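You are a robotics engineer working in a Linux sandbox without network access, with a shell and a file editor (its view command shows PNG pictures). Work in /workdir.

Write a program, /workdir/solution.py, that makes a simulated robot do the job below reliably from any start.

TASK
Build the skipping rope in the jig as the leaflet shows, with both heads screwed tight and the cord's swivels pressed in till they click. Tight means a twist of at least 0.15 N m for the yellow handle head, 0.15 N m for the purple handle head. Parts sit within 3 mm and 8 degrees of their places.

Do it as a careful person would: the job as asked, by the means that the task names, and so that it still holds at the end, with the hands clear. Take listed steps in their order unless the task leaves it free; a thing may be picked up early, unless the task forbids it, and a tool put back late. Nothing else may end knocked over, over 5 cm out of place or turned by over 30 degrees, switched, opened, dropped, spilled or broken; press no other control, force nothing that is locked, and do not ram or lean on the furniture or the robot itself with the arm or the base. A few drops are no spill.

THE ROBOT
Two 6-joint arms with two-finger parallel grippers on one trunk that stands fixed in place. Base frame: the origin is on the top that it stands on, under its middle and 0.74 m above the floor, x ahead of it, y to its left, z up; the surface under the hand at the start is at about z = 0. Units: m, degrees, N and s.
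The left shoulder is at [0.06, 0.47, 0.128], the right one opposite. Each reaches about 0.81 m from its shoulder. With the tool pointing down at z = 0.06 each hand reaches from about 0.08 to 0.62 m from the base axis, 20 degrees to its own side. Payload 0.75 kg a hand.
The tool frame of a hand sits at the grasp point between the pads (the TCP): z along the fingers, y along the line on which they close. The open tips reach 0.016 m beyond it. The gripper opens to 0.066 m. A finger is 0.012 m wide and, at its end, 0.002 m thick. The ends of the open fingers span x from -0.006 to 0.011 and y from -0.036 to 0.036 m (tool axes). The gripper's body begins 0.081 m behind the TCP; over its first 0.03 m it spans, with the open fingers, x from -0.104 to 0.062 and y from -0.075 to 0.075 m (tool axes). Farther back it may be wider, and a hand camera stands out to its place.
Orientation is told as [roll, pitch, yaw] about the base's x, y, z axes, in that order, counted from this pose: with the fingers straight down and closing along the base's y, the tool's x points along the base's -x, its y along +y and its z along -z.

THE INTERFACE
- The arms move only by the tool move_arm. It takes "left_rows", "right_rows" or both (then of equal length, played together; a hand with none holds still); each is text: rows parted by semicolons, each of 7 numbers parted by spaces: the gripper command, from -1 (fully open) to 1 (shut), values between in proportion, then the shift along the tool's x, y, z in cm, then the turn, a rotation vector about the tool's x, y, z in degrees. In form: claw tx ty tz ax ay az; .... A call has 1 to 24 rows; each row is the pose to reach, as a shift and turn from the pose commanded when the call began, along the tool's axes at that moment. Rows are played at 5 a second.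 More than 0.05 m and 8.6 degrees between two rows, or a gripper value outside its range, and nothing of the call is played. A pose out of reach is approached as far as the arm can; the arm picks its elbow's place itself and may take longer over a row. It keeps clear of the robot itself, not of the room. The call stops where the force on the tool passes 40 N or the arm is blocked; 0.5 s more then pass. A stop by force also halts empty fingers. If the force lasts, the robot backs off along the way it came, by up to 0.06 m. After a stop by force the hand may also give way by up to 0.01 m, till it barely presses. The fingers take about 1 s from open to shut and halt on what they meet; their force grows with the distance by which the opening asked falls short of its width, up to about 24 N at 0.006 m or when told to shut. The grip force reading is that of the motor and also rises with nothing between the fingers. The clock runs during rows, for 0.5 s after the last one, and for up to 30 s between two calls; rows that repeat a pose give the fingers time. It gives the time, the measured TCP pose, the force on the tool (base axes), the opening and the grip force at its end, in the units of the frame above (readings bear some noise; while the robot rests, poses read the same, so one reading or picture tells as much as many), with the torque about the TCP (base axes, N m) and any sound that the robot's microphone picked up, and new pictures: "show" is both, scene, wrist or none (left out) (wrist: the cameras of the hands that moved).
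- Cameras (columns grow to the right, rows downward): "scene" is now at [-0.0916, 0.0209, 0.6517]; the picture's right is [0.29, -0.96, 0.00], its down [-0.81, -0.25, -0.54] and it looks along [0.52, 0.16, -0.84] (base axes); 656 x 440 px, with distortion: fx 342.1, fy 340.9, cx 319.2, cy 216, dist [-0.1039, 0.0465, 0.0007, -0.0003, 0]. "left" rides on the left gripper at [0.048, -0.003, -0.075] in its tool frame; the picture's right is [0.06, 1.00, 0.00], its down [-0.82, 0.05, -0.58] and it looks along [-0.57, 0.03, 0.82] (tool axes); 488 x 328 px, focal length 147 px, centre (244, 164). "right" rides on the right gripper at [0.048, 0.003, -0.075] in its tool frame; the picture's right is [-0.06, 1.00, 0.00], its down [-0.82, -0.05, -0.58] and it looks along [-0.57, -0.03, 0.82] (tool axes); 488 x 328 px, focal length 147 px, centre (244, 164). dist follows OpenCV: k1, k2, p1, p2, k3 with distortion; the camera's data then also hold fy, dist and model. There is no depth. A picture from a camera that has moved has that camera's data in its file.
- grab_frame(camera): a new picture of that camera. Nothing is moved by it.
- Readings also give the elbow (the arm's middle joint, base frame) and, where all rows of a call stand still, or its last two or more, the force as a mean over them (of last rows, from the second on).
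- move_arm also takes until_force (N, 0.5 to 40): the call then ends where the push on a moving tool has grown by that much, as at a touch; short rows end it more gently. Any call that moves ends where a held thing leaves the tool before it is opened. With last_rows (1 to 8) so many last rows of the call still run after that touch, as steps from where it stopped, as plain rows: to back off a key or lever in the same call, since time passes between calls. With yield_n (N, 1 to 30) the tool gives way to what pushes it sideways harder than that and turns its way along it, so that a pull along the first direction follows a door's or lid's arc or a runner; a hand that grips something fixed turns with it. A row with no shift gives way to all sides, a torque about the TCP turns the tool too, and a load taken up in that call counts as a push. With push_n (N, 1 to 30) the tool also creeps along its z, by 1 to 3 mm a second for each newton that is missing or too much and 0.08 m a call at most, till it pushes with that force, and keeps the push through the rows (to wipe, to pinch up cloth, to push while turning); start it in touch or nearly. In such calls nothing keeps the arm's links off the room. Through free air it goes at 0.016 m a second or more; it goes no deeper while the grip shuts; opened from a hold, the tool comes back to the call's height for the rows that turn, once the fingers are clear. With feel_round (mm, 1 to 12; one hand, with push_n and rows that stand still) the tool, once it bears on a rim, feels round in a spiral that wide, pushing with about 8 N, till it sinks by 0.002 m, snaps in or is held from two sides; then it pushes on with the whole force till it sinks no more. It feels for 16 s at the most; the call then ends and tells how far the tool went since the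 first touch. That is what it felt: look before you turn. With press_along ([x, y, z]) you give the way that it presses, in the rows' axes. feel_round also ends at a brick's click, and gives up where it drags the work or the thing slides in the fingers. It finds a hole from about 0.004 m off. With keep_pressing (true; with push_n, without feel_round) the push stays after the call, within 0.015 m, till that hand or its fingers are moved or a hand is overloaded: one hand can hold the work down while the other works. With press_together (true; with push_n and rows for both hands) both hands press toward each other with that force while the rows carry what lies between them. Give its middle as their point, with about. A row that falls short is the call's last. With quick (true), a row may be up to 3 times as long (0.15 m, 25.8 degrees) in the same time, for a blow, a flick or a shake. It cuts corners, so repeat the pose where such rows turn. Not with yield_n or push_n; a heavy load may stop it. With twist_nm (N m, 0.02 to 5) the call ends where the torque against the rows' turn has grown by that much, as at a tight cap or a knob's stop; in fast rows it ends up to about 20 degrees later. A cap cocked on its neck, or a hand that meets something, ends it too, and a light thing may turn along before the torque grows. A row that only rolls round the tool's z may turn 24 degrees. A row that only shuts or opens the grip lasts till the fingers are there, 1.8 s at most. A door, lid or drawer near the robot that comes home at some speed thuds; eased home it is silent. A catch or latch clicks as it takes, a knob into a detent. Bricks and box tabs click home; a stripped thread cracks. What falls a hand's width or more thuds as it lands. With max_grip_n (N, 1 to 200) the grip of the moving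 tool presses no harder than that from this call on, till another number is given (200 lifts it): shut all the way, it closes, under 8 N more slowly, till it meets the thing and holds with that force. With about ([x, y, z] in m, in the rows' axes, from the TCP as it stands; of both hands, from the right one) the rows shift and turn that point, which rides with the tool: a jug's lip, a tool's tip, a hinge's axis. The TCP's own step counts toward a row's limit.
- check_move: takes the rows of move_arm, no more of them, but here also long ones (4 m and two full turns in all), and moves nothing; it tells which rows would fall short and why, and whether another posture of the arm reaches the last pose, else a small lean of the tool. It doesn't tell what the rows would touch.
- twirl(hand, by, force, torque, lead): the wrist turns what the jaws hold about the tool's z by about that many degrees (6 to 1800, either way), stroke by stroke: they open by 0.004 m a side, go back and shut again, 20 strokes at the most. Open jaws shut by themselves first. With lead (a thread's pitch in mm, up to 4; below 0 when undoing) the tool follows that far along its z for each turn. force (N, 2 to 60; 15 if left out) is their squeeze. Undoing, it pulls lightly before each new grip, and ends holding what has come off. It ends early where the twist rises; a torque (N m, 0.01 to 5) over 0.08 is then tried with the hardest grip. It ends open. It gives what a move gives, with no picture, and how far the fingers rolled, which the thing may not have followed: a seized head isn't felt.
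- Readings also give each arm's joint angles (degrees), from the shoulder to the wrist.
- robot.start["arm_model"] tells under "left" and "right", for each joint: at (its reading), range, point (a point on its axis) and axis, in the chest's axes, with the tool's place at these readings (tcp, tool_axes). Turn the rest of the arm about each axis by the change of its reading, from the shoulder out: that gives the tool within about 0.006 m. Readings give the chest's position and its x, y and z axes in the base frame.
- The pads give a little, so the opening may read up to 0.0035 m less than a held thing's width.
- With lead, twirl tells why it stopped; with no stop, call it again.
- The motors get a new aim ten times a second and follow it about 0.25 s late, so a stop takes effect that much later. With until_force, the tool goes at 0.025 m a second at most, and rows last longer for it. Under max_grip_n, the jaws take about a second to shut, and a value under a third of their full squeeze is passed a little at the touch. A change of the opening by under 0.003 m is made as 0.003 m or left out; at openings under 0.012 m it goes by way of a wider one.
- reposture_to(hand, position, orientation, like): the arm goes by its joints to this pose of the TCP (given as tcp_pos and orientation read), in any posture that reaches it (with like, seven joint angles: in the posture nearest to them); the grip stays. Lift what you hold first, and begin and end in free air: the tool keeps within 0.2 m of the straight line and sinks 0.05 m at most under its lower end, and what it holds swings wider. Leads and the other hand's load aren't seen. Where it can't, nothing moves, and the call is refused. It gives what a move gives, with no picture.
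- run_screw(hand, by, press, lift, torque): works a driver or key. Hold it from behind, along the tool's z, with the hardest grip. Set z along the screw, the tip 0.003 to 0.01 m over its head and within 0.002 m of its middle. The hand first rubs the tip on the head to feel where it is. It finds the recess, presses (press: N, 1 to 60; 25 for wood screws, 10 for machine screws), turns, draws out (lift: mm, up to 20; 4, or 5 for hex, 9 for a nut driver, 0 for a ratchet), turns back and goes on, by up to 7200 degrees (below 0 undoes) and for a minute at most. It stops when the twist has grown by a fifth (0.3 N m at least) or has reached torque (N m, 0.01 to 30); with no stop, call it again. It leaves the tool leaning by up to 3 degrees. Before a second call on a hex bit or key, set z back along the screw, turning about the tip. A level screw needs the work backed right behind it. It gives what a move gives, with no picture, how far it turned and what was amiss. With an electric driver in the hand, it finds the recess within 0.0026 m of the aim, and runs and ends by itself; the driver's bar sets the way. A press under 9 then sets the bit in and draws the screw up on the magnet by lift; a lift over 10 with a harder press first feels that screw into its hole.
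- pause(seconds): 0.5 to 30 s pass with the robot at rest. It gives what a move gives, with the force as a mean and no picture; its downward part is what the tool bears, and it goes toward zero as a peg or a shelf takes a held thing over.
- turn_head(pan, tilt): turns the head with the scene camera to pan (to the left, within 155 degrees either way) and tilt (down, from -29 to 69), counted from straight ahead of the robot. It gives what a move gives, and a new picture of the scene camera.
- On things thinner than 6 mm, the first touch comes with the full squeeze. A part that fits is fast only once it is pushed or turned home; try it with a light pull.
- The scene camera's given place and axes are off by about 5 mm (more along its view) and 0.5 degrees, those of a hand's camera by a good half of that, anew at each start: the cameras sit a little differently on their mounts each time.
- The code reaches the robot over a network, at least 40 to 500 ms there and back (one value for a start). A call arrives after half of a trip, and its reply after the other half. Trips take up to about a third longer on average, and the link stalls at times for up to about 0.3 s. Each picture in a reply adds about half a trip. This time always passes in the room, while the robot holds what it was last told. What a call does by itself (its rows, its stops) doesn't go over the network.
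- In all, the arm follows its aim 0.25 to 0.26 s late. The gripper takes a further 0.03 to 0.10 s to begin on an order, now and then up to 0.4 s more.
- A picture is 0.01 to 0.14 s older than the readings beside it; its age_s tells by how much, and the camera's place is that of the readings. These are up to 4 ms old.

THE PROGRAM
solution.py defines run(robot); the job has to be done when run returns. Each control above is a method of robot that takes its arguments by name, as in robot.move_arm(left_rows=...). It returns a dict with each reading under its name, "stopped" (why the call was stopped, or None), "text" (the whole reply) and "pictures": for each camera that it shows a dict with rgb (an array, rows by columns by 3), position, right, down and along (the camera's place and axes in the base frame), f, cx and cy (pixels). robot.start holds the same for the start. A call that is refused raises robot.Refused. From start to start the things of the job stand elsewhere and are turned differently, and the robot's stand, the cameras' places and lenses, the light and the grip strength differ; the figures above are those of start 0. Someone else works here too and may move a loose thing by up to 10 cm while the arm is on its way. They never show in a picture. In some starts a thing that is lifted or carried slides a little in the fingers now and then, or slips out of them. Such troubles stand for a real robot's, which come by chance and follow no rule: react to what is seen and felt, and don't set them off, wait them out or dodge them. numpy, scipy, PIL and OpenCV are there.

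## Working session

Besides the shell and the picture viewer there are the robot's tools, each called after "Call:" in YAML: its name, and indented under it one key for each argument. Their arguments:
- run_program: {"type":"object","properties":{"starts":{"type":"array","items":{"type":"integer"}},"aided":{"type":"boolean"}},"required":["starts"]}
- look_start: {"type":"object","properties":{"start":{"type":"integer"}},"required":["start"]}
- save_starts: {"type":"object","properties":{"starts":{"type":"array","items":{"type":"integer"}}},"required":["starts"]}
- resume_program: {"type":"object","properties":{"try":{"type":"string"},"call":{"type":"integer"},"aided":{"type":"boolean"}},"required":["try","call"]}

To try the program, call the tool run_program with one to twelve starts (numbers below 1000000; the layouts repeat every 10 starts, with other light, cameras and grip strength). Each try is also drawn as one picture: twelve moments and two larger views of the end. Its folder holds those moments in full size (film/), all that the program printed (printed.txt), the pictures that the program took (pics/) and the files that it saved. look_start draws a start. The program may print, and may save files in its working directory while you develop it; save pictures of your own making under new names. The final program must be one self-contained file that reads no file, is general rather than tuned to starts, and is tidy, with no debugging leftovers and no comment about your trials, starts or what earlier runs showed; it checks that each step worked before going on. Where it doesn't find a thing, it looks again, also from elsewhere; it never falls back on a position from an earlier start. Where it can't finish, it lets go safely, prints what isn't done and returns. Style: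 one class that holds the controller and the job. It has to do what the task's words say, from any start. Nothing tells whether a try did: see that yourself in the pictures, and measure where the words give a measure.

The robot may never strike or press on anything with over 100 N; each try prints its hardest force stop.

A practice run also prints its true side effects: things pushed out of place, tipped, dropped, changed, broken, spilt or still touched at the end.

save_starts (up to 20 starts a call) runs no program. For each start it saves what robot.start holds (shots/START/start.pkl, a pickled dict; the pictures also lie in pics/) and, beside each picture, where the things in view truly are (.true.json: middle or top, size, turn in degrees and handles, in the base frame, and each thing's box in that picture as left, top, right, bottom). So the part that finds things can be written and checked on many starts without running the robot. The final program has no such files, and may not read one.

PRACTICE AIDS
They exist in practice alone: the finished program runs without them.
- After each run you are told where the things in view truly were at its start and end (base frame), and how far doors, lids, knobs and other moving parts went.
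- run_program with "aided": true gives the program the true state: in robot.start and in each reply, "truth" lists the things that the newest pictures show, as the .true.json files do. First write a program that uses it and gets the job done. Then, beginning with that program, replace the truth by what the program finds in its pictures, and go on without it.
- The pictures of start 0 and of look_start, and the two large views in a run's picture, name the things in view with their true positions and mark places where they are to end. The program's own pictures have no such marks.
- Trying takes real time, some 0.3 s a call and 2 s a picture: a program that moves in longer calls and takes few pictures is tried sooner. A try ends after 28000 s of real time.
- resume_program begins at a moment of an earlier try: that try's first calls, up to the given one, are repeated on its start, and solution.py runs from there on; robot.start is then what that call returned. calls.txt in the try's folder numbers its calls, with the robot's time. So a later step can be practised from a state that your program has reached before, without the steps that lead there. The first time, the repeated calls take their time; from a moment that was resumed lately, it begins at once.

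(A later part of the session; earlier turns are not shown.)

```bash
cd /workdir && ls && ls src dev && wc -l src/* dev/*.py && cat src/a_head.py
```

```text
__pycache__
dev
pics
runs
shots
solution.py
src
start0
v
dev:
a1.py
a2.py
a3.py
a4.py
base.py
base2.py
bundle.py
cal_004_start0.pkl
cal_004_start3.pkl
cal_004_start8.pkl
dry.py
e1.py
e2.py
e3.py
e4.py
ed.py
fit.py
geo.py
lay.pkl
mk.sh
mont.py
off.py
prof.py
prof2.py
raw.py
t1.py
t2.py
t3.py
t4.py
t5.py
t6.py
t7.py
t8.py
wrap.py
x1.py
x2.py
x3.py
x4.py
x5.py
x6.py
x7.py

src:
a_head.py
b_est.py
c_move.py
d_job.py
   287 src/a_head.py
   490 src/b_est.py
   201 src/c_move.py
   377 src/d_job.py
    18 dev/a1.py
    54 dev/a2.py
    32 dev/a3.py
    47 dev/a4.py
    40 dev/base.py
    19 dev/base2.py
   147 dev/bundle.py
    47 dev/dry.py
    17 dev/e1.py
    16 dev/e2.py
    16 dev/e3.py
    23 dev/e4.py
     8 dev/ed.py
    37 dev/fit.py
    57 dev/geo.py
    18 dev/mont.py
    12 dev/off.py
    28 dev/prof.py
    48 dev/prof2.py
     9 dev/raw.py
    24 dev/t1.py
    22 dev/t2.py
    17 dev/t3.py
    17 dev/t4.py
    15 dev/t5.py
    13 dev/t6.py
     7 dev/t7.py
     6 dev/t8.py
    87 dev/wrap.py
    18 dev/x1.py
    40 dev/x2.py
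    31 dev/x3.py
    21 dev/x4.py
     8 dev/x5.py
     8 dev/x6.py
     5 dev/x7.py
  2387 total
"""Builds the skipping rope in its jig, in the order of the leaflet.

One Kalman estimate holds the errors of both arms and of the cameras together
with the poses of all things. Each picture refines it by fitting the outlines of
the things' known shapes, and all moves are planned in the frame so corrected.
Lengths are in metres and angles in radians; a pose is a 4 x 4 matrix.
"""
import itertools
from types import SimpleNamespace as Record

import cv2
import numpy as np
from scipy.spatial.transform import Rotation

MM = 0.001
DEG = np.pi / 180
UP = np.array([0.0, 0.0, 1.0])
JOINTS = [0, 1, 3, 4, 5, 6]     # the real ones among the seven that are reported
FRICTION = np.array([0.18, 0.55, 0.42, 0.25, 0.22, 0.25]) * DEG     # how far each joint trails its aim
OPEN = 66 * MM
STROKE = 160 * DEG      # how far the wrist rolls to either side when screwing
LIFT = 25 * MM          # how far a part is first lifted straight up
TWIST = 0.28            # N m at the wrist: the 0.15 asked for, the joint's friction, and some to spare
HOVER = 6 * MM          # how high over its place a part is lined up
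STAND_OFF = 55 * MM     # from where a hand takes its last look at a part


# ------------------------------------------------------------------ geometry

def turn(vector):
    """The rotation matrix of a rotation vector."""
    return cv2.Rodrigues(np.array(vector, float))[0]


def pose(position=(0, 0, 0), rotation=np.eye(3)):
    frame = np.eye(4)
    frame[:3, :3], frame[:3, 3] = rotation, position
    return frame


def apply(frame, points):
    return np.asarray(points) @ frame[:3, :3].T + frame[:3, 3]


def gap(first, second):
    """The shift and the rotation vector that lead from one pose to another."""
    rotation = Rotation.from_matrix(second[:3, :3] @ first[:3, :3].T)
    return np.r_[second[:3, 3] - first[:3, 3], rotation.as_rotvec()]


def moved(frame, step):
    """A pose after a step of the kind that gap returns."""
    return pose(frame[:3, 3] + step[:3], turn(step[3:6]) @ frame[:3, :3])


def raised(frame, height):
    return pose(height * UP) @ frame


def standing(position, heading=0.0):
    return pose(position, turn(heading * UP))


def pointing(position, heading, lean=0.0):
    """A tool pose with the fingers down, or leaning out towards the heading."""
    return pose(position, turn(heading * UP) @ turn([0, -lean, 0]) @ np.diag([-1.0, 1.0, -1.0]))


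def bearing(vector):
    return np.arctan2(vector[1], vector[0])


def tilt(frame):
    return np.arccos(np.clip(frame[2, 2], -1, 1))


def wrapped(angle, period=2 * np.pi):
    return (angle + period / 2) % period - period / 2


def ramped(values):
    """The lowest sequence that stays above the given one and changes by 15 mm a step at most."""
    steps = np.arange(len(values))
    return (values - 15 * MM * np.abs(steps - steps[:, None])).max(1)


def length(vectors):
    return np.linalg.norm(vectors, axis=-1)


# -------------------------------------------------------------------- shapes

def lathe(*profile):
    """Points of a round solid, from (radius, height) pairs in mm."""
    angles = np.linspace(0, 2 * np.pi, 48, endpoint=False)
    return np.array([[r * np.cos(a), r * np.sin(a), z] for r, z in profile for a in angles]) * MM


def block(xs, ys, zs):
    """Corners of a box, from its extents in mm."""
    return np.array(list(itertools.product(xs, ys, zs))) * MM


# A shape is a list of convex pieces, each with the tone by which its outline is found:
# "own" is the thing's colour, "any" takes whatever contrast there is, and "bore" is one end of a through hole.
SHAPES = {
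    "jig": [(block((-85, 85), (-34.9, 34.9), (25.9,)), "any"),
            (block((-63.2, -32.8), (-30.2, -19.8), (26,)), "yellow"),
            (block((32.8, 63.2), (-30.2, -19.8), (26,)), "purple"),
            (block((-85, 85), (-35, 35), (0, 26)), None), (block((-103, 103), (-12, 12), (0, 6)), None)],
    "rack": [(block((-120.2, 110.2), (-30.1, 30.1), (0, 20.2)), "wood")],
    "core": [(lathe((15, 20), (15, 24)), "own"),
             (lathe((7.7, 24), (7.7, 124.8)), "own"),
             (lathe((6.6, 124.8), (6.6, 136.2), (5.6, 137)), "own"),
             (block((-11, 11), (-11, 11), (0, 20)), "own")],
    "ring": [(lathe((13.6, 0), (15, 1.5), (15, 15.5), (13.7, 17)), "own"),
             (lathe((8.7, 0.7)), "bore"), (lathe((8.7, 16.3)), "bore")],
    "counter": [(lathe((16.4, 0), (16.9, 1), (16.9, 33), (16.4, 34)), "own"), (lathe((8.7, 33.1)), "any")],
    "head": [(lathe((15.7, 0), (15.5, 34.9), (11.8, 38)), "own"), (lathe((3.3, 36.7)), "any")],
    "swivel": [(lathe((7.5, 9), (8.45, 10.5), (8.45, 25.3), (5.3, 30)), "own"),
               (lathe((2.5, 0), (2.5, 9)), None)],
}
HEIGHT = {"jig": 26 * MM, "rack": 20 * MM, "core": 137 * MM, "ring": 17 * MM, "counter": 34 * MM,
          "head": 38 * MM, "swivel": 30 * MM}
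POCKET = {"yellow": np.array([-48, 0, 7.8]) * MM, "purple": np.array([48, 0, 7.8]) * MM}
RACK_SLOTS = {("core", "purple"): (-90, 0, 4), ("core", "yellow"): (-30, 0, 4),
              ("swivel", "yellow"): (30, 0, 11), ("swivel", "purple"): (90, 0, 11)}
FLANGE, HEAD_SEAT = 24 * MM, 126.3 * MM     # heights on a core
SWIVEL_SEAT = 29 * MM                       # height of the pin's tip in a head

# The leaflet's steps 3 to 8: (handle, part, colour of the part).
STACKING = [("yellow", "ring", "purple"), ("purple", "ring", "yellow"),
            ("yellow", "ring", "yellow"), ("purple", "ring", "purple"),
            ("yellow", "ring", "purple"), ("purple", "ring", "yellow"),
            ("yellow", "ring", "yellow"), ("purple", "ring", "purple"),
            ("yellow", "counter", "white"), ("purple", "ring", "yellow"),
            ("purple", "ring", "purple")]

# How parts are taken: at which height, how far the grasp point stays short of it, the jaws' width and force,
# the tool's leans and headings on the part in degrees, and how exactly the part has to be aimed at its place.
ALL_ROUND = range(0, 360, 10)
GRIPS = {
    "core": Record(height=97 * MM, short=0, width=44 * MM, force=200,
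                   leans=(32, 40), headings=ALL_ROUND, aim=0.9 * MM),
    "ring": Record(height=8.5 * MM, short=10 * MM, width=44 * MM, force=5,
                   leans=(0, -12, 12, -24), headings=ALL_ROUND, aim=1.2 * MM),
    "counter": Record(height=17 * MM, short=4 * MM, width=48 * MM, force=200,
                      leans=(0,), headings=range(60, 121, 10), aim=1.1 * MM),
    "head": Record(height=19 * MM, short=4 * MM, width=46 * MM, force=200,
                   leans=(0,), headings=ALL_ROUND, aim=0.8 * MM),
    "swivel": Record(height=22 * MM, short=10 * MM, width=30 * MM, force=200,
                     leans=(20, 30, 40, 48, 55), headings=range(42, 139, 8), aim=0.6 * MM),
}

# The fixtures from above: (tone, heights, middle, half sizes, corner radius, wall), in mm.
FOOTPRINTS = {
    "jig": [("yellow", (26,), (-48, -25), (15, 5), 0, 9), ("purple", (26,), (48, -25), (15, 5), 0, 9)],
    "rack": [("wood", (2, 19), (-5, 0), (115, 30), 0, 12), ("purple", (26,), (-90, 0), (0, 0), 15, 15)],
}
TABLE = np.stack(np.meshgrid(np.arange(-40, 720, 2), np.arange(-500, 820, 2), [0], indexing="ij"), -1)[:, :, 0] * MM
TONES = {"yellow": -0.45, "purple": -0.3, "wood": -0.35, "dark": 0.3, "white": -0.15, "any": -0.1}  # with edge offsets

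FINGER = np.array([[7.8, 3.47, 16], [17.71, 21.7, -30], [-2.61, 0.84, 15], [-21.85, 5.92, -40]]) * MM
KNUCKLE = np.vstack([block((-24, 25), (6, 46), (-42, -62)), FINGER[[1, 3]]])
PALM = block((-45, 35), (-75, 75), (-78, -200))
JAW = np.vstack([block(np.linspace(-6 - 0.32 * back, 9 + 0.36 * back, 3 + back // 14),
                       np.linspace(0, 3 + 0.5 * back, 2 + back // 20), (16 - back,)) for back in range(0, 60, 7)])
GRIPPER = np.vstack([block(range(-32, 33, 8), range(-80, 81, 8), (-73, -100)),      # rail
                     block(range(34, 67, 8), range(-12, 13, 8), (-71, -92)),        # camera
                     block(range(-116, -35, 8), range(-28, 29, 8), (-93, -140)),    # housing
                     block(range(-40, 41, 20), range(-40, 41, 20), (-135, -215))])  # wrist


# ------------------------------------------------------------------ pictures

def tone_of(colours, tone):
    """How much white-balanced colours have of a tone, from 0 to 1."""
    red, green, blue = np.moveaxis(colours, -1, 0)
    level = np.maximum(np.maximum(red, green), blue) + 20
    if tone == "yellow":
        amount = (np.minimum(green, red) - blue) / level * 2 - 0.2
    elif tone == "purple":
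        amount = (np.minimum(1.15 * red, blue) - green) / level / 0.3
    elif tone == "wood":
        amount = (red - blue) / level / 0.3
    elif tone == "white":
        warmth, greenness = (red - blue) / level, (green - (red + blue) / 2) / level
        amount = np.min([10 * warmth + 1.25, 3 - 10 * warmth, 2.5 - 35 * np.abs(greenness), (level - 75) / 30], 0)
    else:
        amount = (150 - level) / 70
    return np.clip(amount, 0, 1)


def sample(image, pixels, method=cv2.INTER_LINEAR):
    """The image's values at a two-dimensional array of pixel positions."""
    return cv2.remap(image, pixels.astype(np.float32), None, method, borderMode=cv2.BORDER_REPLICATE)


def project(view, points):
    """Pixels of points that are given in the camera's own frame."""
    flat = points[..., :2] / np.maximum(points[..., 2:], MM)
    x, y = flat[..., 0], flat[..., 1]
    k1, k2, p1, p2, k3 = view.distortion
    r2 = np.minimum(x * x + y * y, 4)
    skew = np.stack([2 * p1 * x * y + p2 * (r2 + 2 * x * x), p1 * (r2 + 2 * y * y) + 2 * p2 * x * y], -1)
    return (flat * (1 + r2 * (k1 + r2 * (k2 + r2 * k3)))[..., None] + skew) * view.focal + view.centre


def in_picture(view, pixels):
    return np.all((pixels > 4) & (pixels < np.array(view.image.shape[1::-1]) - 5), axis=-1)


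def trace(view, points):
    """The outline of a convex piece in the camera's frame: evenly spaced points with their normals."""
    pixels = project(view, points)
    order = cv2.convexHull(pixels.astype(np.float32), returnPoints=False)[:, 0]
    corners, starts, ends = pixels[order], points[order], points[np.roll(order, -1)]
    sides = np.roll(corners, -1, 0) - corners
    spans = length(sides) + 1e-9
    normals = sides[:, ::-1] * [1, -1] / spans[:, None]
    walked = np.r_[0, np.cumsum(spans)]
    stops = np.linspace(0, walked[-1], int(np.clip(walked[-1] / 2, 12, 160)), endpoint=False)
    side = np.searchsorted(walked, stops, "right") - 1
    share = (stops - walked[side]) / spans[side]
    share = share * starts[side, 2] / (share * starts[side, 2] + (1 - share) * ends[side, 2])
    spots = starts[side] + share[:, None] * (ends - starts)[side]
    return Record(spots=spots, pixels=project(view, spots), normals=normals[side], depth=length(points).mean(),
                  walls=np.c_[normals, -(normals * corners).sum(1)], corners=corners,
                  low=corners.min(0), high=corners.max(0))


def prism(points, top=None, taper=0.0):
    """The upright prism around some points: its walls and its top."""
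    corners = cv2.convexHull(np.float32(points[:, :2]))[:, 0]
    sides = np.roll(corners, -1, 0) - corners
    corners, sides = corners[length(sides) > MM / 2], sides[length(sides) > MM / 2]
    normals = sides[:, ::-1] * [1, -1] / length(sides)[:, None]
    walls = np.c_[normals, np.full(len(sides), taper), -(normals * corners).sum(1)]
    return Record(walls=walls, corners=np.pad(corners, [(0, 0), (0, 1)]), top=top or points[:, 2].max())


def outside(shape, points):
    """How far points lie beyond the walls of an outline or a prism."""
    return (points @ shape.walls[:, :-1].T + shape.walls[:, -1]).max(-1)


def paint(mask, pixels, value):
    """Fills the convex hull of some pixel positions."""
    cv2.fillConvexPoly(mask, cv2.convexHull(np.int32(np.clip(pixels, -4000, 4000) * 16)), value, shift=4)


def disc(radius):
    return cv2.getStructuringElement(cv2.MORPH_ELLIPSE, (2 * radius + 1, 2 * radius + 1))


def sum_over(image, mask):
    return cv2.filter2D(np.float32(image), -1, np.float32(mask), borderType=cv2.BORDER_CONSTANT)


def mean_over(image, mask):
    return sum_over(image, mask / mask.sum())


def find_edges(image, outline, reach):
    """For each point of an outline: how far out the edge lies, in pixels, and whether there is one."""
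    offsets = np.arange(-reach - 3, reach + 3.01, 0.25)
    strips = sample(image, outline.pixels[:, None] + outline.normals[:, None] * offsets[:, None], cv2.INTER_CUBIC)
    plain = outline.tone in ("any", "white")
    levels = strips / 70 if plain else tone_of(strips, outline.tone)
    at = np.arange(12, len(offsets) - 12)
    contrast = levels[:, at - 3] + levels[:, at - 6] - levels[:, at + 3] - levels[:, at + 6]
    if plain:
        contrast = length(contrast)
    best = at[contrast.argmax(1)]
    window = np.arange(len(best))[:, None], best[:, None] + np.arange(-9, 10)

    def halfway(values):
        rise = (values - values[:, :1]) / (values[:, -1:] - values[:, :1] + 1e-6)
        return offsets[best + 9] + 0.125 - np.clip(2 * rise - 0.5, 0, 1).sum(1) / 4

    colours = strips[window]
    edges = halfway((colours * (colours[:, -2] - colours[:, 1])[:, None]).sum(2))
    if outline.tone in POCKET:
        edges = (edges + halfway(levels[window])) / 2
    return edges, (contrast.max(1) > 0.65) & (best > at[0]) & (best < at[-1])
```

```bash
cd /workdir && cat src/c_move.py
```

```text
    # ------------------------------------------------------------------ motion

    def rows(self, hand, aims):
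        """The rows that lead an arm through a list of joint aims."""
        origin = np.linalg.inv(self.forward(hand, hand.aim)[0])
        rows = []
        for aim in aims:
            step = gap(np.eye(4), origin @ self.forward(hand, aim)[0])
            rows.append(" ".join(f"{v:.4f}" for v in (1 - 2 * hand.jaws / OPEN, *step[:3] * 100, *step[3:] / DEG)))
        return {hand.name + "_rows": ";".join(rows)}

    def clears_robot(self, hand, tool, margin):
        """Whether the arm stays off the robot's own body with the tool there, or by a margin nearer its shoulder."""
        inward = (hand.pivots[0] - tool[:3, 3]) * [1, 1, 0]
        joints = self.posture(hand, pose(margin * inward / length(inward)) @ tool)
        return joints is not None and "would meet" not in self.robot.check_move(**self.rows(hand, [joints]))["text"]

    def play(self, hand, aims, **options):
        """Sends an arm through a list of joint aims."""
        reply = self.take_readings(self.robot.move_arm(**self.rows(hand, aims), **options))
        stop = reply["stopped"] or ("out of reach" if "out of reach" in reply["text"] else None)
        hand.aim = hand.joints if stop else aims[-1]
        if stop and "torque" not in stop:
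            raise RuntimeError(f"the {hand.name} hand stopped: {stop}")
        if self.held(hand) and not self.has_grip(hand):
            raise RuntimeError(f"the {self.held(hand).name} has slipped out of the fingers")
        return reply

    @staticmethod
    def has_grip(hand):
        return hand.opening > 10 * MM

    def follow(self, hand, track, **options):
        """Moves an arm along joint readings, aiming ahead by what the joints' friction takes."""
        track = np.array([hand.joints, *track])
        lead, aims = np.clip(hand.aim - hand.joints, -FRICTION / 2, FRICTION / 2), []
        for before, joints in zip(track, track[1:]):
            lead = np.clip(lead + 8 * (joints - before), -0.8 * FRICTION, 0.8 * FRICTION)
            aims.append(joints + lead)
        reply = self.play(hand, aims, **options)
        if not reply["stopped"]:
            hand.aim = hand.aim + 0.6 * (np.abs(lead) > 0.75 * FRICTION) * (hand.joints - track[-1])
        return reply

    @staticmethod
    def heading_of(hand, tool):
        """A tool's heading, counted so that it lies within half a turn of the arm's own direction."""
        outward = bearing(tool[:3, 3] - hand.pivots[0])
        return outward + wrapped(bearing(tool[:, 1]) - 90 * DEG - outward)

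    def line(self, hand, start, goal):
        """Closely spaced tool poses from one pose to another."""
        spin = self.heading_of(hand, goal) - self.heading_of(hand, start)
        step = gap(start, moved(goal, np.r_[0, 0, 0, -spin * UP]))
        count = int(max(length(step[:3]) / (12 * MM), (abs(spin) + length(step[3:])) / (6 * DEG))) + 2
        return [moved(moved(start, share * step), np.r_[0, 0, 0, share * spin * UP]) for share in np.linspace(0, 1, count)]

    def route(self, hand, tools, pace=30 * MM, **options):
        """Moves through closely spaced tool poses, easing in and out."""
        track, rows = [hand.joints], [0.0]
        for before, tool in zip(tools, tools[1:]):
            track.append(self.joints_for(hand, tool, track[-1]))
            if track[-1] is None:
                raise RuntimeError(f"the {hand.name} hand cannot reach {tool[:3, 3].round(3)}")
            step = gap(before, tool)
            rows.append(rows[-1] + 1.6 * max(length(step[:3]) / pace, length(step[3:]) / (7 * DEG), 1e-6))
        calls = int(rows[-1] / 22) + 1
        shares = (1 - np.cos(np.linspace(0, np.pi, int(rows[-1] / calls) + 3)[1:])) / 2
        for call in range(calls):
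            joints = [np.interp((call + shares) * rows[-1] / calls, rows, column) for column in np.transpose(track)]
            reply = self.follow(hand, np.transpose(joints), **options)
        return reply

    def glide(self, hand, goal, pace=30 * MM, **options):
        return self.route(hand, self.line(hand, self.where(hand), goal), pace, **options)

    def body(self, hand, jaws):
        """Points on a hand and on what it holds, in the tool's frame."""
        held = [apply(self.local(thing), points[::len(points) // 32 + 1])
                for thing in self.known() if thing.parent is hand for points, _ in SHAPES[thing.kind]]
        return np.vstack([GRIPPER, JAW + [0, jaws / 2, 0], (JAW + [0, jaws / 2, 0]) * [1, -1, 1], *held])

    def obstacles(self, hand, *exempt):
        """What stands on the table, as upright prisms."""
        prisms = list(self.furniture)
        for thing in self.known():
            if thing.parent is not hand and not any(thing is other for other in exempt):
                place = self.where(thing)
                prisms += [prism(apply(place, points[::3 if len(points) > 8 else 1]))
                           for points, tone in SHAPES[thing.kind] if tone in ("own", "wood", None)]
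        return prisms

    @staticmethod
    def room(points, obstacles):
        """The least distance between points and obstacles."""
        return min([np.maximum(outside(each, points), points[:, 2] - each.top).min() for each in obstacles], default=1)

    def travel(self, hand, goal, margin=18 * MM):
        """Goes to the goal: round what is tall, and just high enough over everything else."""
        start, body = self.where(hand), self.body(hand, hand.opening)
        tools = self.line(hand, start, goal)
        for tall in self.furniture:
            depths = ramped([max(0, 3 * MM - self.room(apply(tool, body), [tall])) for tool in tools])
            deepest = tools[depths.argmax()][:, 3]
            away = tall.walls[(tall.walls @ deepest).argmax(), :3] * [1, 1, 0]
            tools = [pose(depth * away) @ tool for tool, depth in zip(tools, depths)]
        tools = self.line(hand, start, tools[0]) + tools[1:-1] + self.line(hand, tools[-1], goal)
        points, lifts = np.array([apply(tool, body) for tool in tools]), 0
        for obstacle in self.obstacles(hand)[len(self.furniture):]:
            needed = (obstacle.top + margin - points[..., 2]) * (outside(obstacle, points) < margin)
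            lifts = np.maximum(lifts, needed.max(1))
        heights = lifts + np.array(tools)[:, 2, 3]
        heights = ramped(np.minimum(np.maximum.accumulate(heights), np.maximum.accumulate(heights[::-1])[::-1]))
        across = [raised(tool, height - tool[2, 3]) for tool, height in zip(tools, heights)]
        for leg in (self.line(hand, start, across[0]), across, self.line(hand, across[-1], goal)):
            if leg is across or abs(leg[0][2, 3] - leg[-1][2, 3]) > MM:
                self.route(hand, leg)

    def nudge(self, hand, change):
        """Turns some joints by small angles, while friction holds the others."""
        before, lead = hand.joints, hand.aim - hand.joints
        way = np.sign(change) * (np.abs(change) > 0.05 * DEG)
        lead = np.where(way, way * np.maximum(way * lead, 0.6 * FRICTION), np.clip(lead, -FRICTION / 3, FRICTION / 3))
        self.play(hand, [before + lead + share * change * np.abs(way) for share in (0.2, 0.6, 1)])
        sliding = way * (hand.joints - before) > 0.07 * DEG
        hand.aim = hand.aim + 0.6 * sliding * (hand.joints + 0.8 * way * FRICTION - hand.aim)

    def settle(self, hand, goal, point=(0, 0, 0), within=MM, slack=1.2 * MM):
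        """Brings a point that rides with the tool to where it is at the goal, with some slack in the shoulder."""
        target = self.joints_for(hand, goal, hand.joints)
        for _ in range(14):
            error = apply(goal, point) - apply(self.where(hand), point)
            levers = self.levers(hand, point)
            change = target - hand.joints
            rough = np.abs(change) > np.array([0.25, 9, 0.35, 0.9, 0.9, 1.0]) * DEG
            change *= rough * [1, 0, 1, 0, 0, 1]
            change[[1, 3, 4]] = np.linalg.solve(levers[[1, 3, 4]].T, error - change @ levers)
            sink = change[1] * levers[1]
            if not rough.any() and length(error - sink) < within and length(sink) < slack:
                break
            change[1] *= length(sink) > 0.8 * slack
            self.nudge(hand, change)

    def levers(self, hand, point):
        """How a point that rides with the tool moves with each joint."""
        tool, pivots, axes = self.forward(hand, hand.joints)
        return np.cross(axes, apply(tool, point) - pivots)

    def set_jaws(self, hand, width, force=200):
        """Opens or shuts the fingers, with the arm relaxed."""
        hand.jaws = width
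        return self.play(hand, [hand.joints] * (2 if width else 5), max_grip_n=force)

    def posture(self, hand, tool):
        """The joint readings for a tool pose with the elbow up, or None."""
        outward = bearing(tool[:3, 3] - hand.pivots[0])
        swing, roll = np.sign(hand.axes[[0, 5], 2]) * [outward, self.heading_of(hand, tool) - outward]
        return self.joints_for(hand, tool, np.array([swing, 0.3, 1.2, 0, 1.2, roll]))

    def strain(self, hand, tool):
        """How awkward it is for an arm to hold the tool so; infinite where it cannot."""
        joints = self.posture(hand, tool)
        if joints is None or np.min([joints - hand.limits[:, 0], hand.limits[:, 1] - joints]) < 4 * DEG:
            return np.inf
        if min(joints[2], joints[4]) < 22 * DEG:
            return np.inf
        return (25 * DEG / joints[2]) ** 2 + (25 * DEG / joints[4]) ** 2 + joints[3] ** 2 + 0.1 * joints[5] ** 2

    def cost(self, hand, tool, body, obstacles, wanted=9 * MM):
        """How awkward and crowded a tool pose is, with the way there and the lift after; infinite if it will not do."""
        near = [each for each in obstacles if outside(each, tool[:3, 3]) < 0.12 + each.top]
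        room = min(self.room(apply(tool, body - back * UP), near) for back in (0, STAND_OFF / 2, STAND_OFF))
        if room < -MM:
            return np.inf
        strain = max(self.strain(hand, raised(tool, lift)) for lift in (0, LIFT))
        return strain + 5 * max(0, 1 - room / wanted) ** 2

    def dip(self, hand, depth, force):
        """Lowers a hand by its shoulder alone, till it is that much deeper or meets that force; returns the depth."""
        down, start = np.eye(6)[1] / -self.levers(hand, (0, 0, 0))[1, 2], self.where(hand)[2, 3]
        aim = hand.joints + np.clip(hand.aim - hand.joints, -FRICTION / 3, FRICTION / 3)
        aim[1] = hand.joints[1] + 0.6 * FRICTION[1] * np.sign(down[1])
        sunk, clicks = 0.0, self.clicks
        for _ in range(int(depth / MM + force) + 8):
            aim, before = aim + 1.2 * MM * down, sunk
            self.play(hand, [aim] * 3)
            sunk = start - self.where(hand)[2, 3]
            if sunk > depth or self.clicks > clicks or (hand.force[2] > force and sunk - before < 0.6 * MM):
                break
        return sunk

    def roll(self, hand, angle, step=20 * DEG, **options):
        """Turns the last joint alone, till the tool is that far anticlockwise of the arm's own direction."""
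        last = np.r_[hand.aim[:5], angle * np.sign(hand.axes[5, 2])]
        count = min(24, int(abs(last[5] - hand.aim[5]) / step) + 1)
        return self.play(hand, np.linspace(hand.aim, last, count + 1)[1:], **options)

    def outward(self, hand, position, turned=0.0, lean=0.0):
        """A tool pose that heads away from the arm's shoulder."""
        return pointing(position, bearing(position - hand.pivots[0]) + turned * DEG, lean * DEG)
```

```bash
cd /workdir && cat src/d_job.py
```

```text
    # ----------------------------------------------------------------- looking

    def park(self, hand):
        """Takes a hand up and to its own side, out of the scene camera's way."""
        spot = hand.pivots[0] * [1, 1, 0] + ((0.17, 0.13, 0.24) if hand is self.left else (0.24, 0.1, 0.24))
        if length(self.where(hand)[:3, 3] - spot) > 20 * MM:
            self.travel(hand, self.outward(hand, spot))

    def watch_jig(self):
        """Places the right hand so that its camera sees the handles from the side."""
        spot = apply(self.where(self.jig), (0.16, -0.11, 0.19))
        if length(self.where(self.right)[:3, 3] - spot) > 20 * MM:
            self.travel(self.right, pointing(spot, bearing(self.where(self.jig)[:3, 3] - spot), 50 * DEG))

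    def survey(self):
        """Finds everything, and learns the arms' errors by looking at it from several sides."""
        for hand in self.hands:
            tool = self.where(hand)
            inward = 0.1 * (hand.pivots[0] - tool[:3, 3])
            self.glide(hand, pose((*inward[:2], max(0, 0.23 - tool[2, 3]))) @ tool)
            self.park(hand)
        for pan in (20, 0, 40, -20):
            self.take_readings(self.robot.turn_head(pan=pan, tilt=56))
            view = self.snap(self.overview)
            for fixture in (self.jig, self.rack):
                if not fixture.found:
                    self.find_fixture(view, fixture)
            self.furniture += self.boards(view, self.unexplained(view)) * self.jig.found
            if self.jig.found and self.rack.found:
                break
        else:
            raise RuntimeError("the jig or the rack is nowhere to be seen")
        for thing in self.things:
            if (thing.kind, thing.colour) in RACK_SLOTS:
                slot = pose(np.multiply(RACK_SLOTS[thing.kind, thing.colour], MM))
                self.attach(thing, self.rack, slot, [0.5, 0.5, 0.2, 0.5, 0.5, 0])
        self.look(self.overview)
        self.look(self.left.camera)
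        jig, rack = self.where(self.jig)[:3, 3], self.where(self.rack)[:3, 3]
        parts = (jig + self.left.pivots[0] * [1, 1, 0]) / 2 + (0.1, 0.08, 0)
        for hand, spot, turned, lean in [
                (self.left, parts + (0, 0.08, 0.17), 20, 0), (self.left, parts + (0.03, -0.04, 0.12), 0, 0),
                (self.left, parts + (-0.02, -0.08, 0.16), -70, 0), (self.left, jig + (0, 0.03, 0.12), 40, 0),
                (self.left, jig + (-0.02, 0.05, 0.12), 0, 25), (self.left, parts + (0, 0, 0.2), 0, 0),
                (self.right, rack + (0.02, -0.04, 0.22), -30, 0), (self.right, rack + (0, 0, 0.19), 45, 0)]:
            self.travel(hand, self.outward(hand, spot, turned, lean))
            self.look(hand.camera)
        self.park(self.right)

    def find(self, hand, thing):
        """Looks from one place after another until a missing part turns up."""
        if not thing.found:
            self.look(hand.camera)
        if not thing.found:
            for each in self.hands:
                self.park(each)
            self.look(self.overview)
        inward = -np.sign(hand.pivots[0, 1])
        for reach, swing in itertools.product((0.3, 0.42, 0.2), (30, 55, 80, 0, -30)):
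            if thing.found:
                return
            spot = hand.pivots[0] * [1, 1, 0] + turn(inward * swing * DEG * UP) @ (reach, 0, 0.2)
            if self.cost(hand, self.outward(hand, spot), self.body(hand, OPEN), self.obstacles(hand)) < 3:
                self.travel(hand, self.outward(hand, spot))
                self.look(hand.camera)
        if not thing.found:
            raise RuntimeError(f"the {thing.name} is nowhere to be seen")

    def stays(self, hand, thing):
        """Looks at a part and tells whether it still is where it was."""
        before = self.where(thing)
        self.loosen(thing.slot[:2], 0.5 * MM)
        view = self.look(hand.camera)
        if thing.support < 0.3 and thing.shown > 0.3:
            thing.found, thing.parent = False, None
        if thing.found and thing.kind == "counter":
            self.read_display(view, thing)
        return thing.found and length(gap(before, self.where(thing))[:3]) < 5 * MM

    def face_display(self, hand, counter):
        """Looks at the counter from one side after another till its display is seen."""
        for turned in (0, 70, -70, 140, -140):
            lookout = self.outward(hand, apply(self.where(counter), 85 * MM * UP), turned) @ pose((50 * MM, 0, 0))
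            cost = self.cost(hand, lookout, self.body(hand, hand.opening), self.obstacles(hand))
            if cost < 4 and self.clears_robot(hand, lookout, 8 * MM):
                self.travel(hand, lookout)
                if not self.stays(hand, counter) or counter.faced:
                    return

    def is_seen(self, hand, thing):
        """Whether a hand's camera, or else the other's, shows a part where it is thought to be."""
        for each in sorted(self.hands, key=lambda each: each is not hand):
            before = self.state.copy(), self.covariance.copy()
            self.fit(self.snap(each.camera))
            if thing.shown > 0.1 and thing.support > 0.55:
                return True
            self.state, self.covariance = before
        return False

    # ---------------------------------------------------------------- handling

    def choose_grasp(self, hand, thing, leans, seats=()):
        """The tool pose on a part that leaves most room around the hand and also suits one of its seats, or None."""
        grip, place = GRIPS[thing.kind], self.where(thing)
        body, obstacles = self.body(hand, grip.width), self.obstacles(hand, thing, thing.parent)
        options = []
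        for lean, heading in itertools.product(leans, grip.headings if seats else ALL_ROUND):
            tool = place @ pointing(grip.height * UP, heading * DEG, lean * DEG)
            short = max(grip.short, (apply(tool, body)[:, 2].min() - 2 * MM) / min(tool[2, 2], -0.5))
            if tool[2, 2] > -0.5 or short > 13 * MM:
                continue
            tool = tool @ pose(-short * UP)
            cost = self.cost(hand, tool, body, obstacles)
            if cost < np.inf and seats:
                cost += min(self.cost(hand, seat @ np.linalg.inv(place) @ tool, body, obstacles) for seat in seats)
                cost += ((heading - 90) / 42) ** 6 * (grip.headings != ALL_ROUND)
            if cost < np.inf:
                options.append((cost + abs(lean) / 60 + 50 * tool[2, 1] ** 2, tool))
        for _, tool in sorted(options, key=lambda option: option[0]):
            if self.clears_robot(hand, tool @ pose(-STAND_OFF * UP), 8 * MM) and self.clears_robot(hand, tool, 3 * MM):
                return tool
        return None

    def grasp(self, hand, thing, leans, seats=()):
        """Makes one attempt to take hold of a part; returns whether the hand has it."""
        grip, tool = GRIPS[thing.kind], self.choose_grasp(hand, thing, leans, seats)
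        if tool is None:
            raise RuntimeError(f"there is no way to take hold of the {thing.name}")
        self.travel(hand, tool @ pose(-STAND_OFF * UP))
        if not self.stays(hand, thing) or (seats and not thing.faced):
            return False
        tool = self.choose_grasp(hand, thing, leans, seats)
        if tool is None:
            return False
        if length(gap(self.where(hand), tool)[3:]) > 5 * DEG:
            self.travel(hand, tool @ pose(-STAND_OFF * UP))
        self.glide(hand, tool, 15 * MM)
        self.settle(hand, tool)
        self.set_jaws(hand, 0, grip.force)
        if not self.has_grip(hand):
            self.set_jaws(hand, grip.width)
            self.back_off(hand)
            thing.found, thing.parent = False, None
            return False
        self.hand_over(thing, hand, [1, 1.5, 0.5, 1, 0.5, 0])
        self.look(hand.camera)
        return True

    def fetch(self, hand, thing, seats=()):
        """Takes a part and lifts it; one that lies, or stands awkwardly, is first stood on a free spot."""
        grip = GRIPS[thing.kind]
        for _ in range(8):
            if thing.parent is hand:
                return
            self.set_jaws(hand, grip.width)
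            self.find(hand, thing)
            awkward = self.choose_grasp(hand, thing, grip.leans, seats if thing.faced else ()) is None
            if not awkward and not thing.faced:
                self.face_display(hand, thing)
            elif self.grasp(hand, thing, *(((0, -12, -24, 50), ()) if awkward else (grip.leans, seats))):
                self.glide(hand, raised(self.where(hand), LIFT), 10 * MM)
                if awkward:
                    self.put_down(hand, thing)
        raise RuntimeError(f"the {thing.name} could not be picked up")

    def put_down(self, hand, thing):
        """Stands a held part on the freest spot of the table."""
        body, obstacles = self.body(hand, GRIPS[thing.kind].width), self.obstacles(hand)
        inward = -np.sign(hand.pivots[0, 1])
        spots = [hand.pivots[0] * [1, 1, 0] + turn(inward * swing * DEG * UP) @ (reach * MM, 0, 0)
                 for reach in range(220, 440, 30) for swing in range(-20, 60, 10)]
        tools = [self.at_ease(hand, thing, pose(spot)) @ np.linalg.inv(self.local(thing)) for spot in spots]
        tools = [raised(tool, MM - apply(tool, body)[:, 2].min()) for tool in tools]
        tool = min(tools, key=lambda tool: self.cost(hand, tool, body, obstacles, 30 * MM))
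        self.travel(hand, raised(tool, LIFT))
        self.glide(hand, tool, 8 * MM)
        place = self.where(thing)
        self.let_go(hand, thing, None, standing(place[:3, 3] * [1, 1, 0], bearing(place[:, 0])), [3, 3, 0, 0, 0, 0])
        self.back_off(hand)

    def at_ease(self, hand, thing, place, turned=0.0):
        """A place for a held round part, turned about its axis so that the hand heads outward."""
        heading = bearing(self.outward(hand, place[:3, 3], turned)[:, 1]) - bearing(self.local(thing)[1])
        return place @ standing((0, 0, 0), heading - bearing(place[:, 0]))

    def hover(self, hand, thing, mouth, other):
        """Holds a part over the pose that mouth() gives, exactly on the arc along which a dip will lower it."""
        within = GRIPS[thing.kind].aim
        for visit in range(5):
            view = self.look(hand.camera)
            if thing.kind == "counter":
                self.read_display(view, thing)
            if not visit or within < MM:
                self.look(other)
            point = self.local(thing)[:3, 3]
            arc = self.levers(hand, point)[1] / self.levers(hand, point)[1, 2]
            error = gap(self.where(thing), mouth())[:3] + HOVER * arc
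            if visit and length(error - error[2] * arc) < within and abs(error[2]) < 3 * MM:
                return
            goal = pose(HOVER * arc) @ mouth() @ np.linalg.inv(self.local(thing))
            if length(error) > 5 * MM or length(gap(self.where(hand), goal)[3:]) > 3 * DEG:
                self.glide(hand, goal, 8 * MM)
            self.settle(hand, goal, point, 0.7 * within, 2.5 * MM)

    def enter(self, hand, thing, mouth, other, lower):
        """Brings a part over the pose that mouth() gives and calls lower(), which tells whether it has gone in.

        If it has caught on the rim, it is tried again a little to one side."""
        self.travel(hand, raised(mouth(), 2 * HOVER) @ np.linalg.inv(self.local(thing)))
        for offset in [(0, 0), (0, 0), (1.2, 0), (-1.2, 0), (0, 1.2), (0, -1.2)]:
            self.hover(hand, thing, lambda: mouth() @ pose(np.r_[offset, 0] * MM), other)
            if lower(gap(mouth(), self.where(thing))[2]):
                return
            self.glide(hand, raised(self.where(hand), HOVER), 8 * MM)
        raise RuntimeError(f"the {thing.name} does not go into place")

    def let_go(self, hand, thing, parent, rest, doubt):
        self.attach(thing, parent, rest, doubt)
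        self.set_jaws(hand, GRIPS[thing.kind].width)

    def back_off(self, hand):
        self.glide(hand, self.where(hand) @ pose(-STAND_OFF * UP))

    # ------------------------------------------------------------------- steps

    def set_core(self, hand, core, jig, rest):
        if core.parent is jig:
            return
        rests = [rest @ standing((0, 0, 0), quarter * 90 * DEG) for quarter in range(4)]
        self.fetch(hand, core, [self.where(jig) @ rest for rest in rests])
        body, obstacles, hold = self.body(hand, OPEN), self.obstacles(hand, jig), np.linalg.inv(self.local(core))
        rest = min(rests, key=lambda rest: self.cost(hand, self.where(jig) @ rest @ hold, body, obstacles))
        self.enter(hand, core, lambda: self.where(jig) @ raised(rest, HEIGHT["jig"] - rest[2, 3]), self.overview,
                   lambda above: self.dip(hand, above + 7 * MM, 8) > above + 4 * MM)
        self.glide(hand, self.where(jig) @ raised(rest, -MM) @ np.linalg.inv(self.local(core)), 5 * MM)
        self.let_go(hand, core, jig, rest, [0.4, 0.4, 0.3, 0.2, 0.2, 0])
        self.back_off(hand)

    def stack(self, hand, thing, core, rest):
        def seat(height):
            place = self.where(core) @ raised(rest, height - rest[2, 3])
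            return place if thing.kind == "counter" else self.at_ease(hand, thing, place)

        if thing.parent is core:
            return
        self.fetch(hand, thing, [seat(HEIGHT["core"])] if thing.kind == "counter" else [])
        self.watch_jig()
        self.enter(hand, thing, lambda: seat(HEIGHT["core"]), self.right.camera,
                   lambda above: self.dip(hand, above + 5 * MM, 4) > above + 2.5 * MM)
        lowest = max(rest[2, 3] + 2 * MM, HEIGHT["core"] - 68 * MM - self.local(thing)[2, 3])
        self.glide(hand, seat(lowest) @ np.linalg.inv(self.local(thing)), 8 * MM)
        self.let_go(hand, thing, core, rest, [0.6, 0.6, 0.5, 0, 0, 0])

    def screw_head(self, hand, head, core, rest):
        def start_thread(above):
            rim = self.where(hand)[2, 3] - above
            self.dip(hand, above + 4 * MM, 4)
            self.roll(hand, -STROKE, 14 * DEG, twist_nm=0.12)
            self.dip(hand, 3 * MM, 4)
            return self.where(hand)[2, 3] < rim - 2.2 * MM

        def mouth():
            return self.at_ease(hand, head, self.where(core) @ pose(HEIGHT["core"] * UP), STROKE / DEG)

        if head.parent is not core:
            self.fetch(hand, head)
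            self.watch_jig()
            self.enter(hand, head, mouth, self.right.camera, start_thread)
        for _ in range(8):
            self.let_go(hand, head, core, rest, [0.2, 0.2, 0.3, 0.3, 0.3, 0])
            tool = self.outward(hand, apply(self.where(head), 30 * MM * UP), STROKE / DEG)
            if length(gap(self.where(hand), tool)[:3]) > 8 * MM:
                self.travel(hand, tool)
            self.roll(hand, STROKE)
            self.settle(hand, tool, slack=3 * MM)
            self.set_jaws(hand, 0)
            if self.roll(hand, -STROKE, 14 * DEG, twist_nm=0.12)["stopped"] and self.tighten(hand):
                self.set_jaws(hand, GRIPS["head"].width)
                return
        raise RuntimeError(f"the {head.name} does not get tight")

    def tighten(self, hand):
        """Rolls on in small steps till the wrist twice reads the full twist; returns whether it has."""
        twists = [0]
        while len(twists) < 20 and abs(hand.aim[5]) < 171 * DEG and min(twists[-2:]) < TWIST:
            self.play(hand, [hand.aim - 2.5 * DEG * np.sign(hand.axes[5, 2]) * np.eye(6)[5]] * 3)
            twists.append(hand.moment[2])
        return min(twists[-2:]) >= TWIST

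    def press_swivel(self, hand, swivel, head, rest):
        def mouth():
            return self.where(head) @ raised(rest, HEIGHT["head"] - rest[2, 3])

        clicks = self.clicks
        self.park(self.right if hand is self.left else self.left)
        if swivel.parent is head:
            self.set_jaws(hand, GRIPS["swivel"].width)
            self.grasp(hand, swivel, GRIPS["swivel"].leans, [mouth()])
        else:
            self.fetch(hand, swivel, [mouth()])
            if hand is self.left:       # the cord has to pass behind the other handle
                for along in (0.1, -0.03):
                    self.travel(hand, self.where(self.jig) @ pose((along, 0.06, 0.19)) @ np.linalg.inv(self.local(swivel)))
            self.enter(hand, swivel, mouth, self.overview,
                       lambda above: self.dip(hand, above + 5 * MM, 4) > above + 2.5 * MM or self.clicks > clicks)
        if self.clicks == clicks and swivel.parent is hand:
            self.dip(hand, 12 * MM, 28)
        if self.clicks == clicks:
            raise RuntimeError(f"the {swivel.name} has not clicked")
        self.let_go(hand, swivel, head, rest, [0.3, 0.3, 0.5, 0.5, 0.5, 0])
        self.back_off(hand)

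    # --------------------------------------------------------------------- job

    def recover(self, hand, thing, base, rest):
        """After a setback: a part that is in its mouth is let go there, and one that has slipped is sought."""
        if thing.parent is not hand:
            self.set_jaws(hand, GRIPS[thing.kind].width)
            return
        spot = apply(np.linalg.inv(self.where(base)), self.where(thing)[:3, 3])
        aside = length(spot[:2] - rest[:2, 3])
        self.take_readings(self.robot.pause(seconds=2))
        if not self.has_grip(hand) or (aside < 3 * MM and spot[2] < HEIGHT[base.kind]):
            self.let_go(hand, thing, base, rest, [0.5, 0.5, 5, 0.5, 0.5, 0])
            if aside > 20 * MM or not self.is_seen(hand, thing):
                thing.found, thing.parent, thing.tumbled = False, None, True

    def install(self, action, hand, thing, base, position):
        """Carries out one step of the leaflet, till the part is seen in its place, square with the jig."""
        rest = standing(position, bearing(self.where(self.jig)[:, 0]) - bearing(self.where(base)[:, 0]))
        for tries_left in reversed(range(5)):
            try:
                action(hand, thing, base, rest)
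                if not self.is_seen(hand, thing):
                    raise RuntimeError(f"the {thing.name} is not seen in its place")
                return
            except (RuntimeError, self.robot.Refused):
                if not tries_left:
                    raise
                self.recover(hand, thing, base, rest)

    def steps(self):
        """The arguments of install for each step of the leaflet."""
        for colour in ("purple", "yellow"):
            yield self.set_core, self.left, self.cores[colour], self.jig, POCKET[colour]
        for colour, kind, tint in STACKING:
            core = self.cores[colour]
            level = FLANGE + sum(HEIGHT[thing.kind] for thing in self.things if thing.parent is core)
            choice = [thing for thing in self.things if thing.name == f"{tint} {kind}" and thing.parent is None]
            thing = min(choice, key=lambda each: length(gap(self.where(each), self.where(core))[:3]) if each.found else 9)
            yield self.stack, self.left, thing, core, level * UP
        for colour in POCKET:
            yield self.screw_head, self.left, self.heads[colour], self.cores[colour], HEAD_SEAT * UP
        for colour, hand in zip(POCKET, self.hands):
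            yield self.press_swivel, hand, self.swivels[colour], self.heads[colour], SWIVEL_SEAT * UP

    def withdraw(self, hand):
        """Sets down what a hand still holds, and takes it clear of the work."""
        try:
            if self.held(hand):
                self.put_down(hand, self.held(hand))
            self.park(hand)
        except (RuntimeError, self.robot.Refused) as trouble:
            print(f"The {hand.name} hand could not be parked: {trouble}")

    def build(self):
        left_over = [thing for thing in self.things if thing.kind in GRIPS]
        try:
            self.survey()
            for step in self.steps():
                self.install(*step)
                left_over = [thing for thing in left_over if thing is not step[2]]
            print("The skipping rope is built.")
        except (RuntimeError, self.robot.Refused) as trouble:
            print(f"Stopped, as {trouble}. Not fitted: {', '.join(thing.name for thing in left_over)}.")
        for hand in sorted(self.hands, key=lambda hand: bool(self.held(hand))):
            self.withdraw(hand)
```

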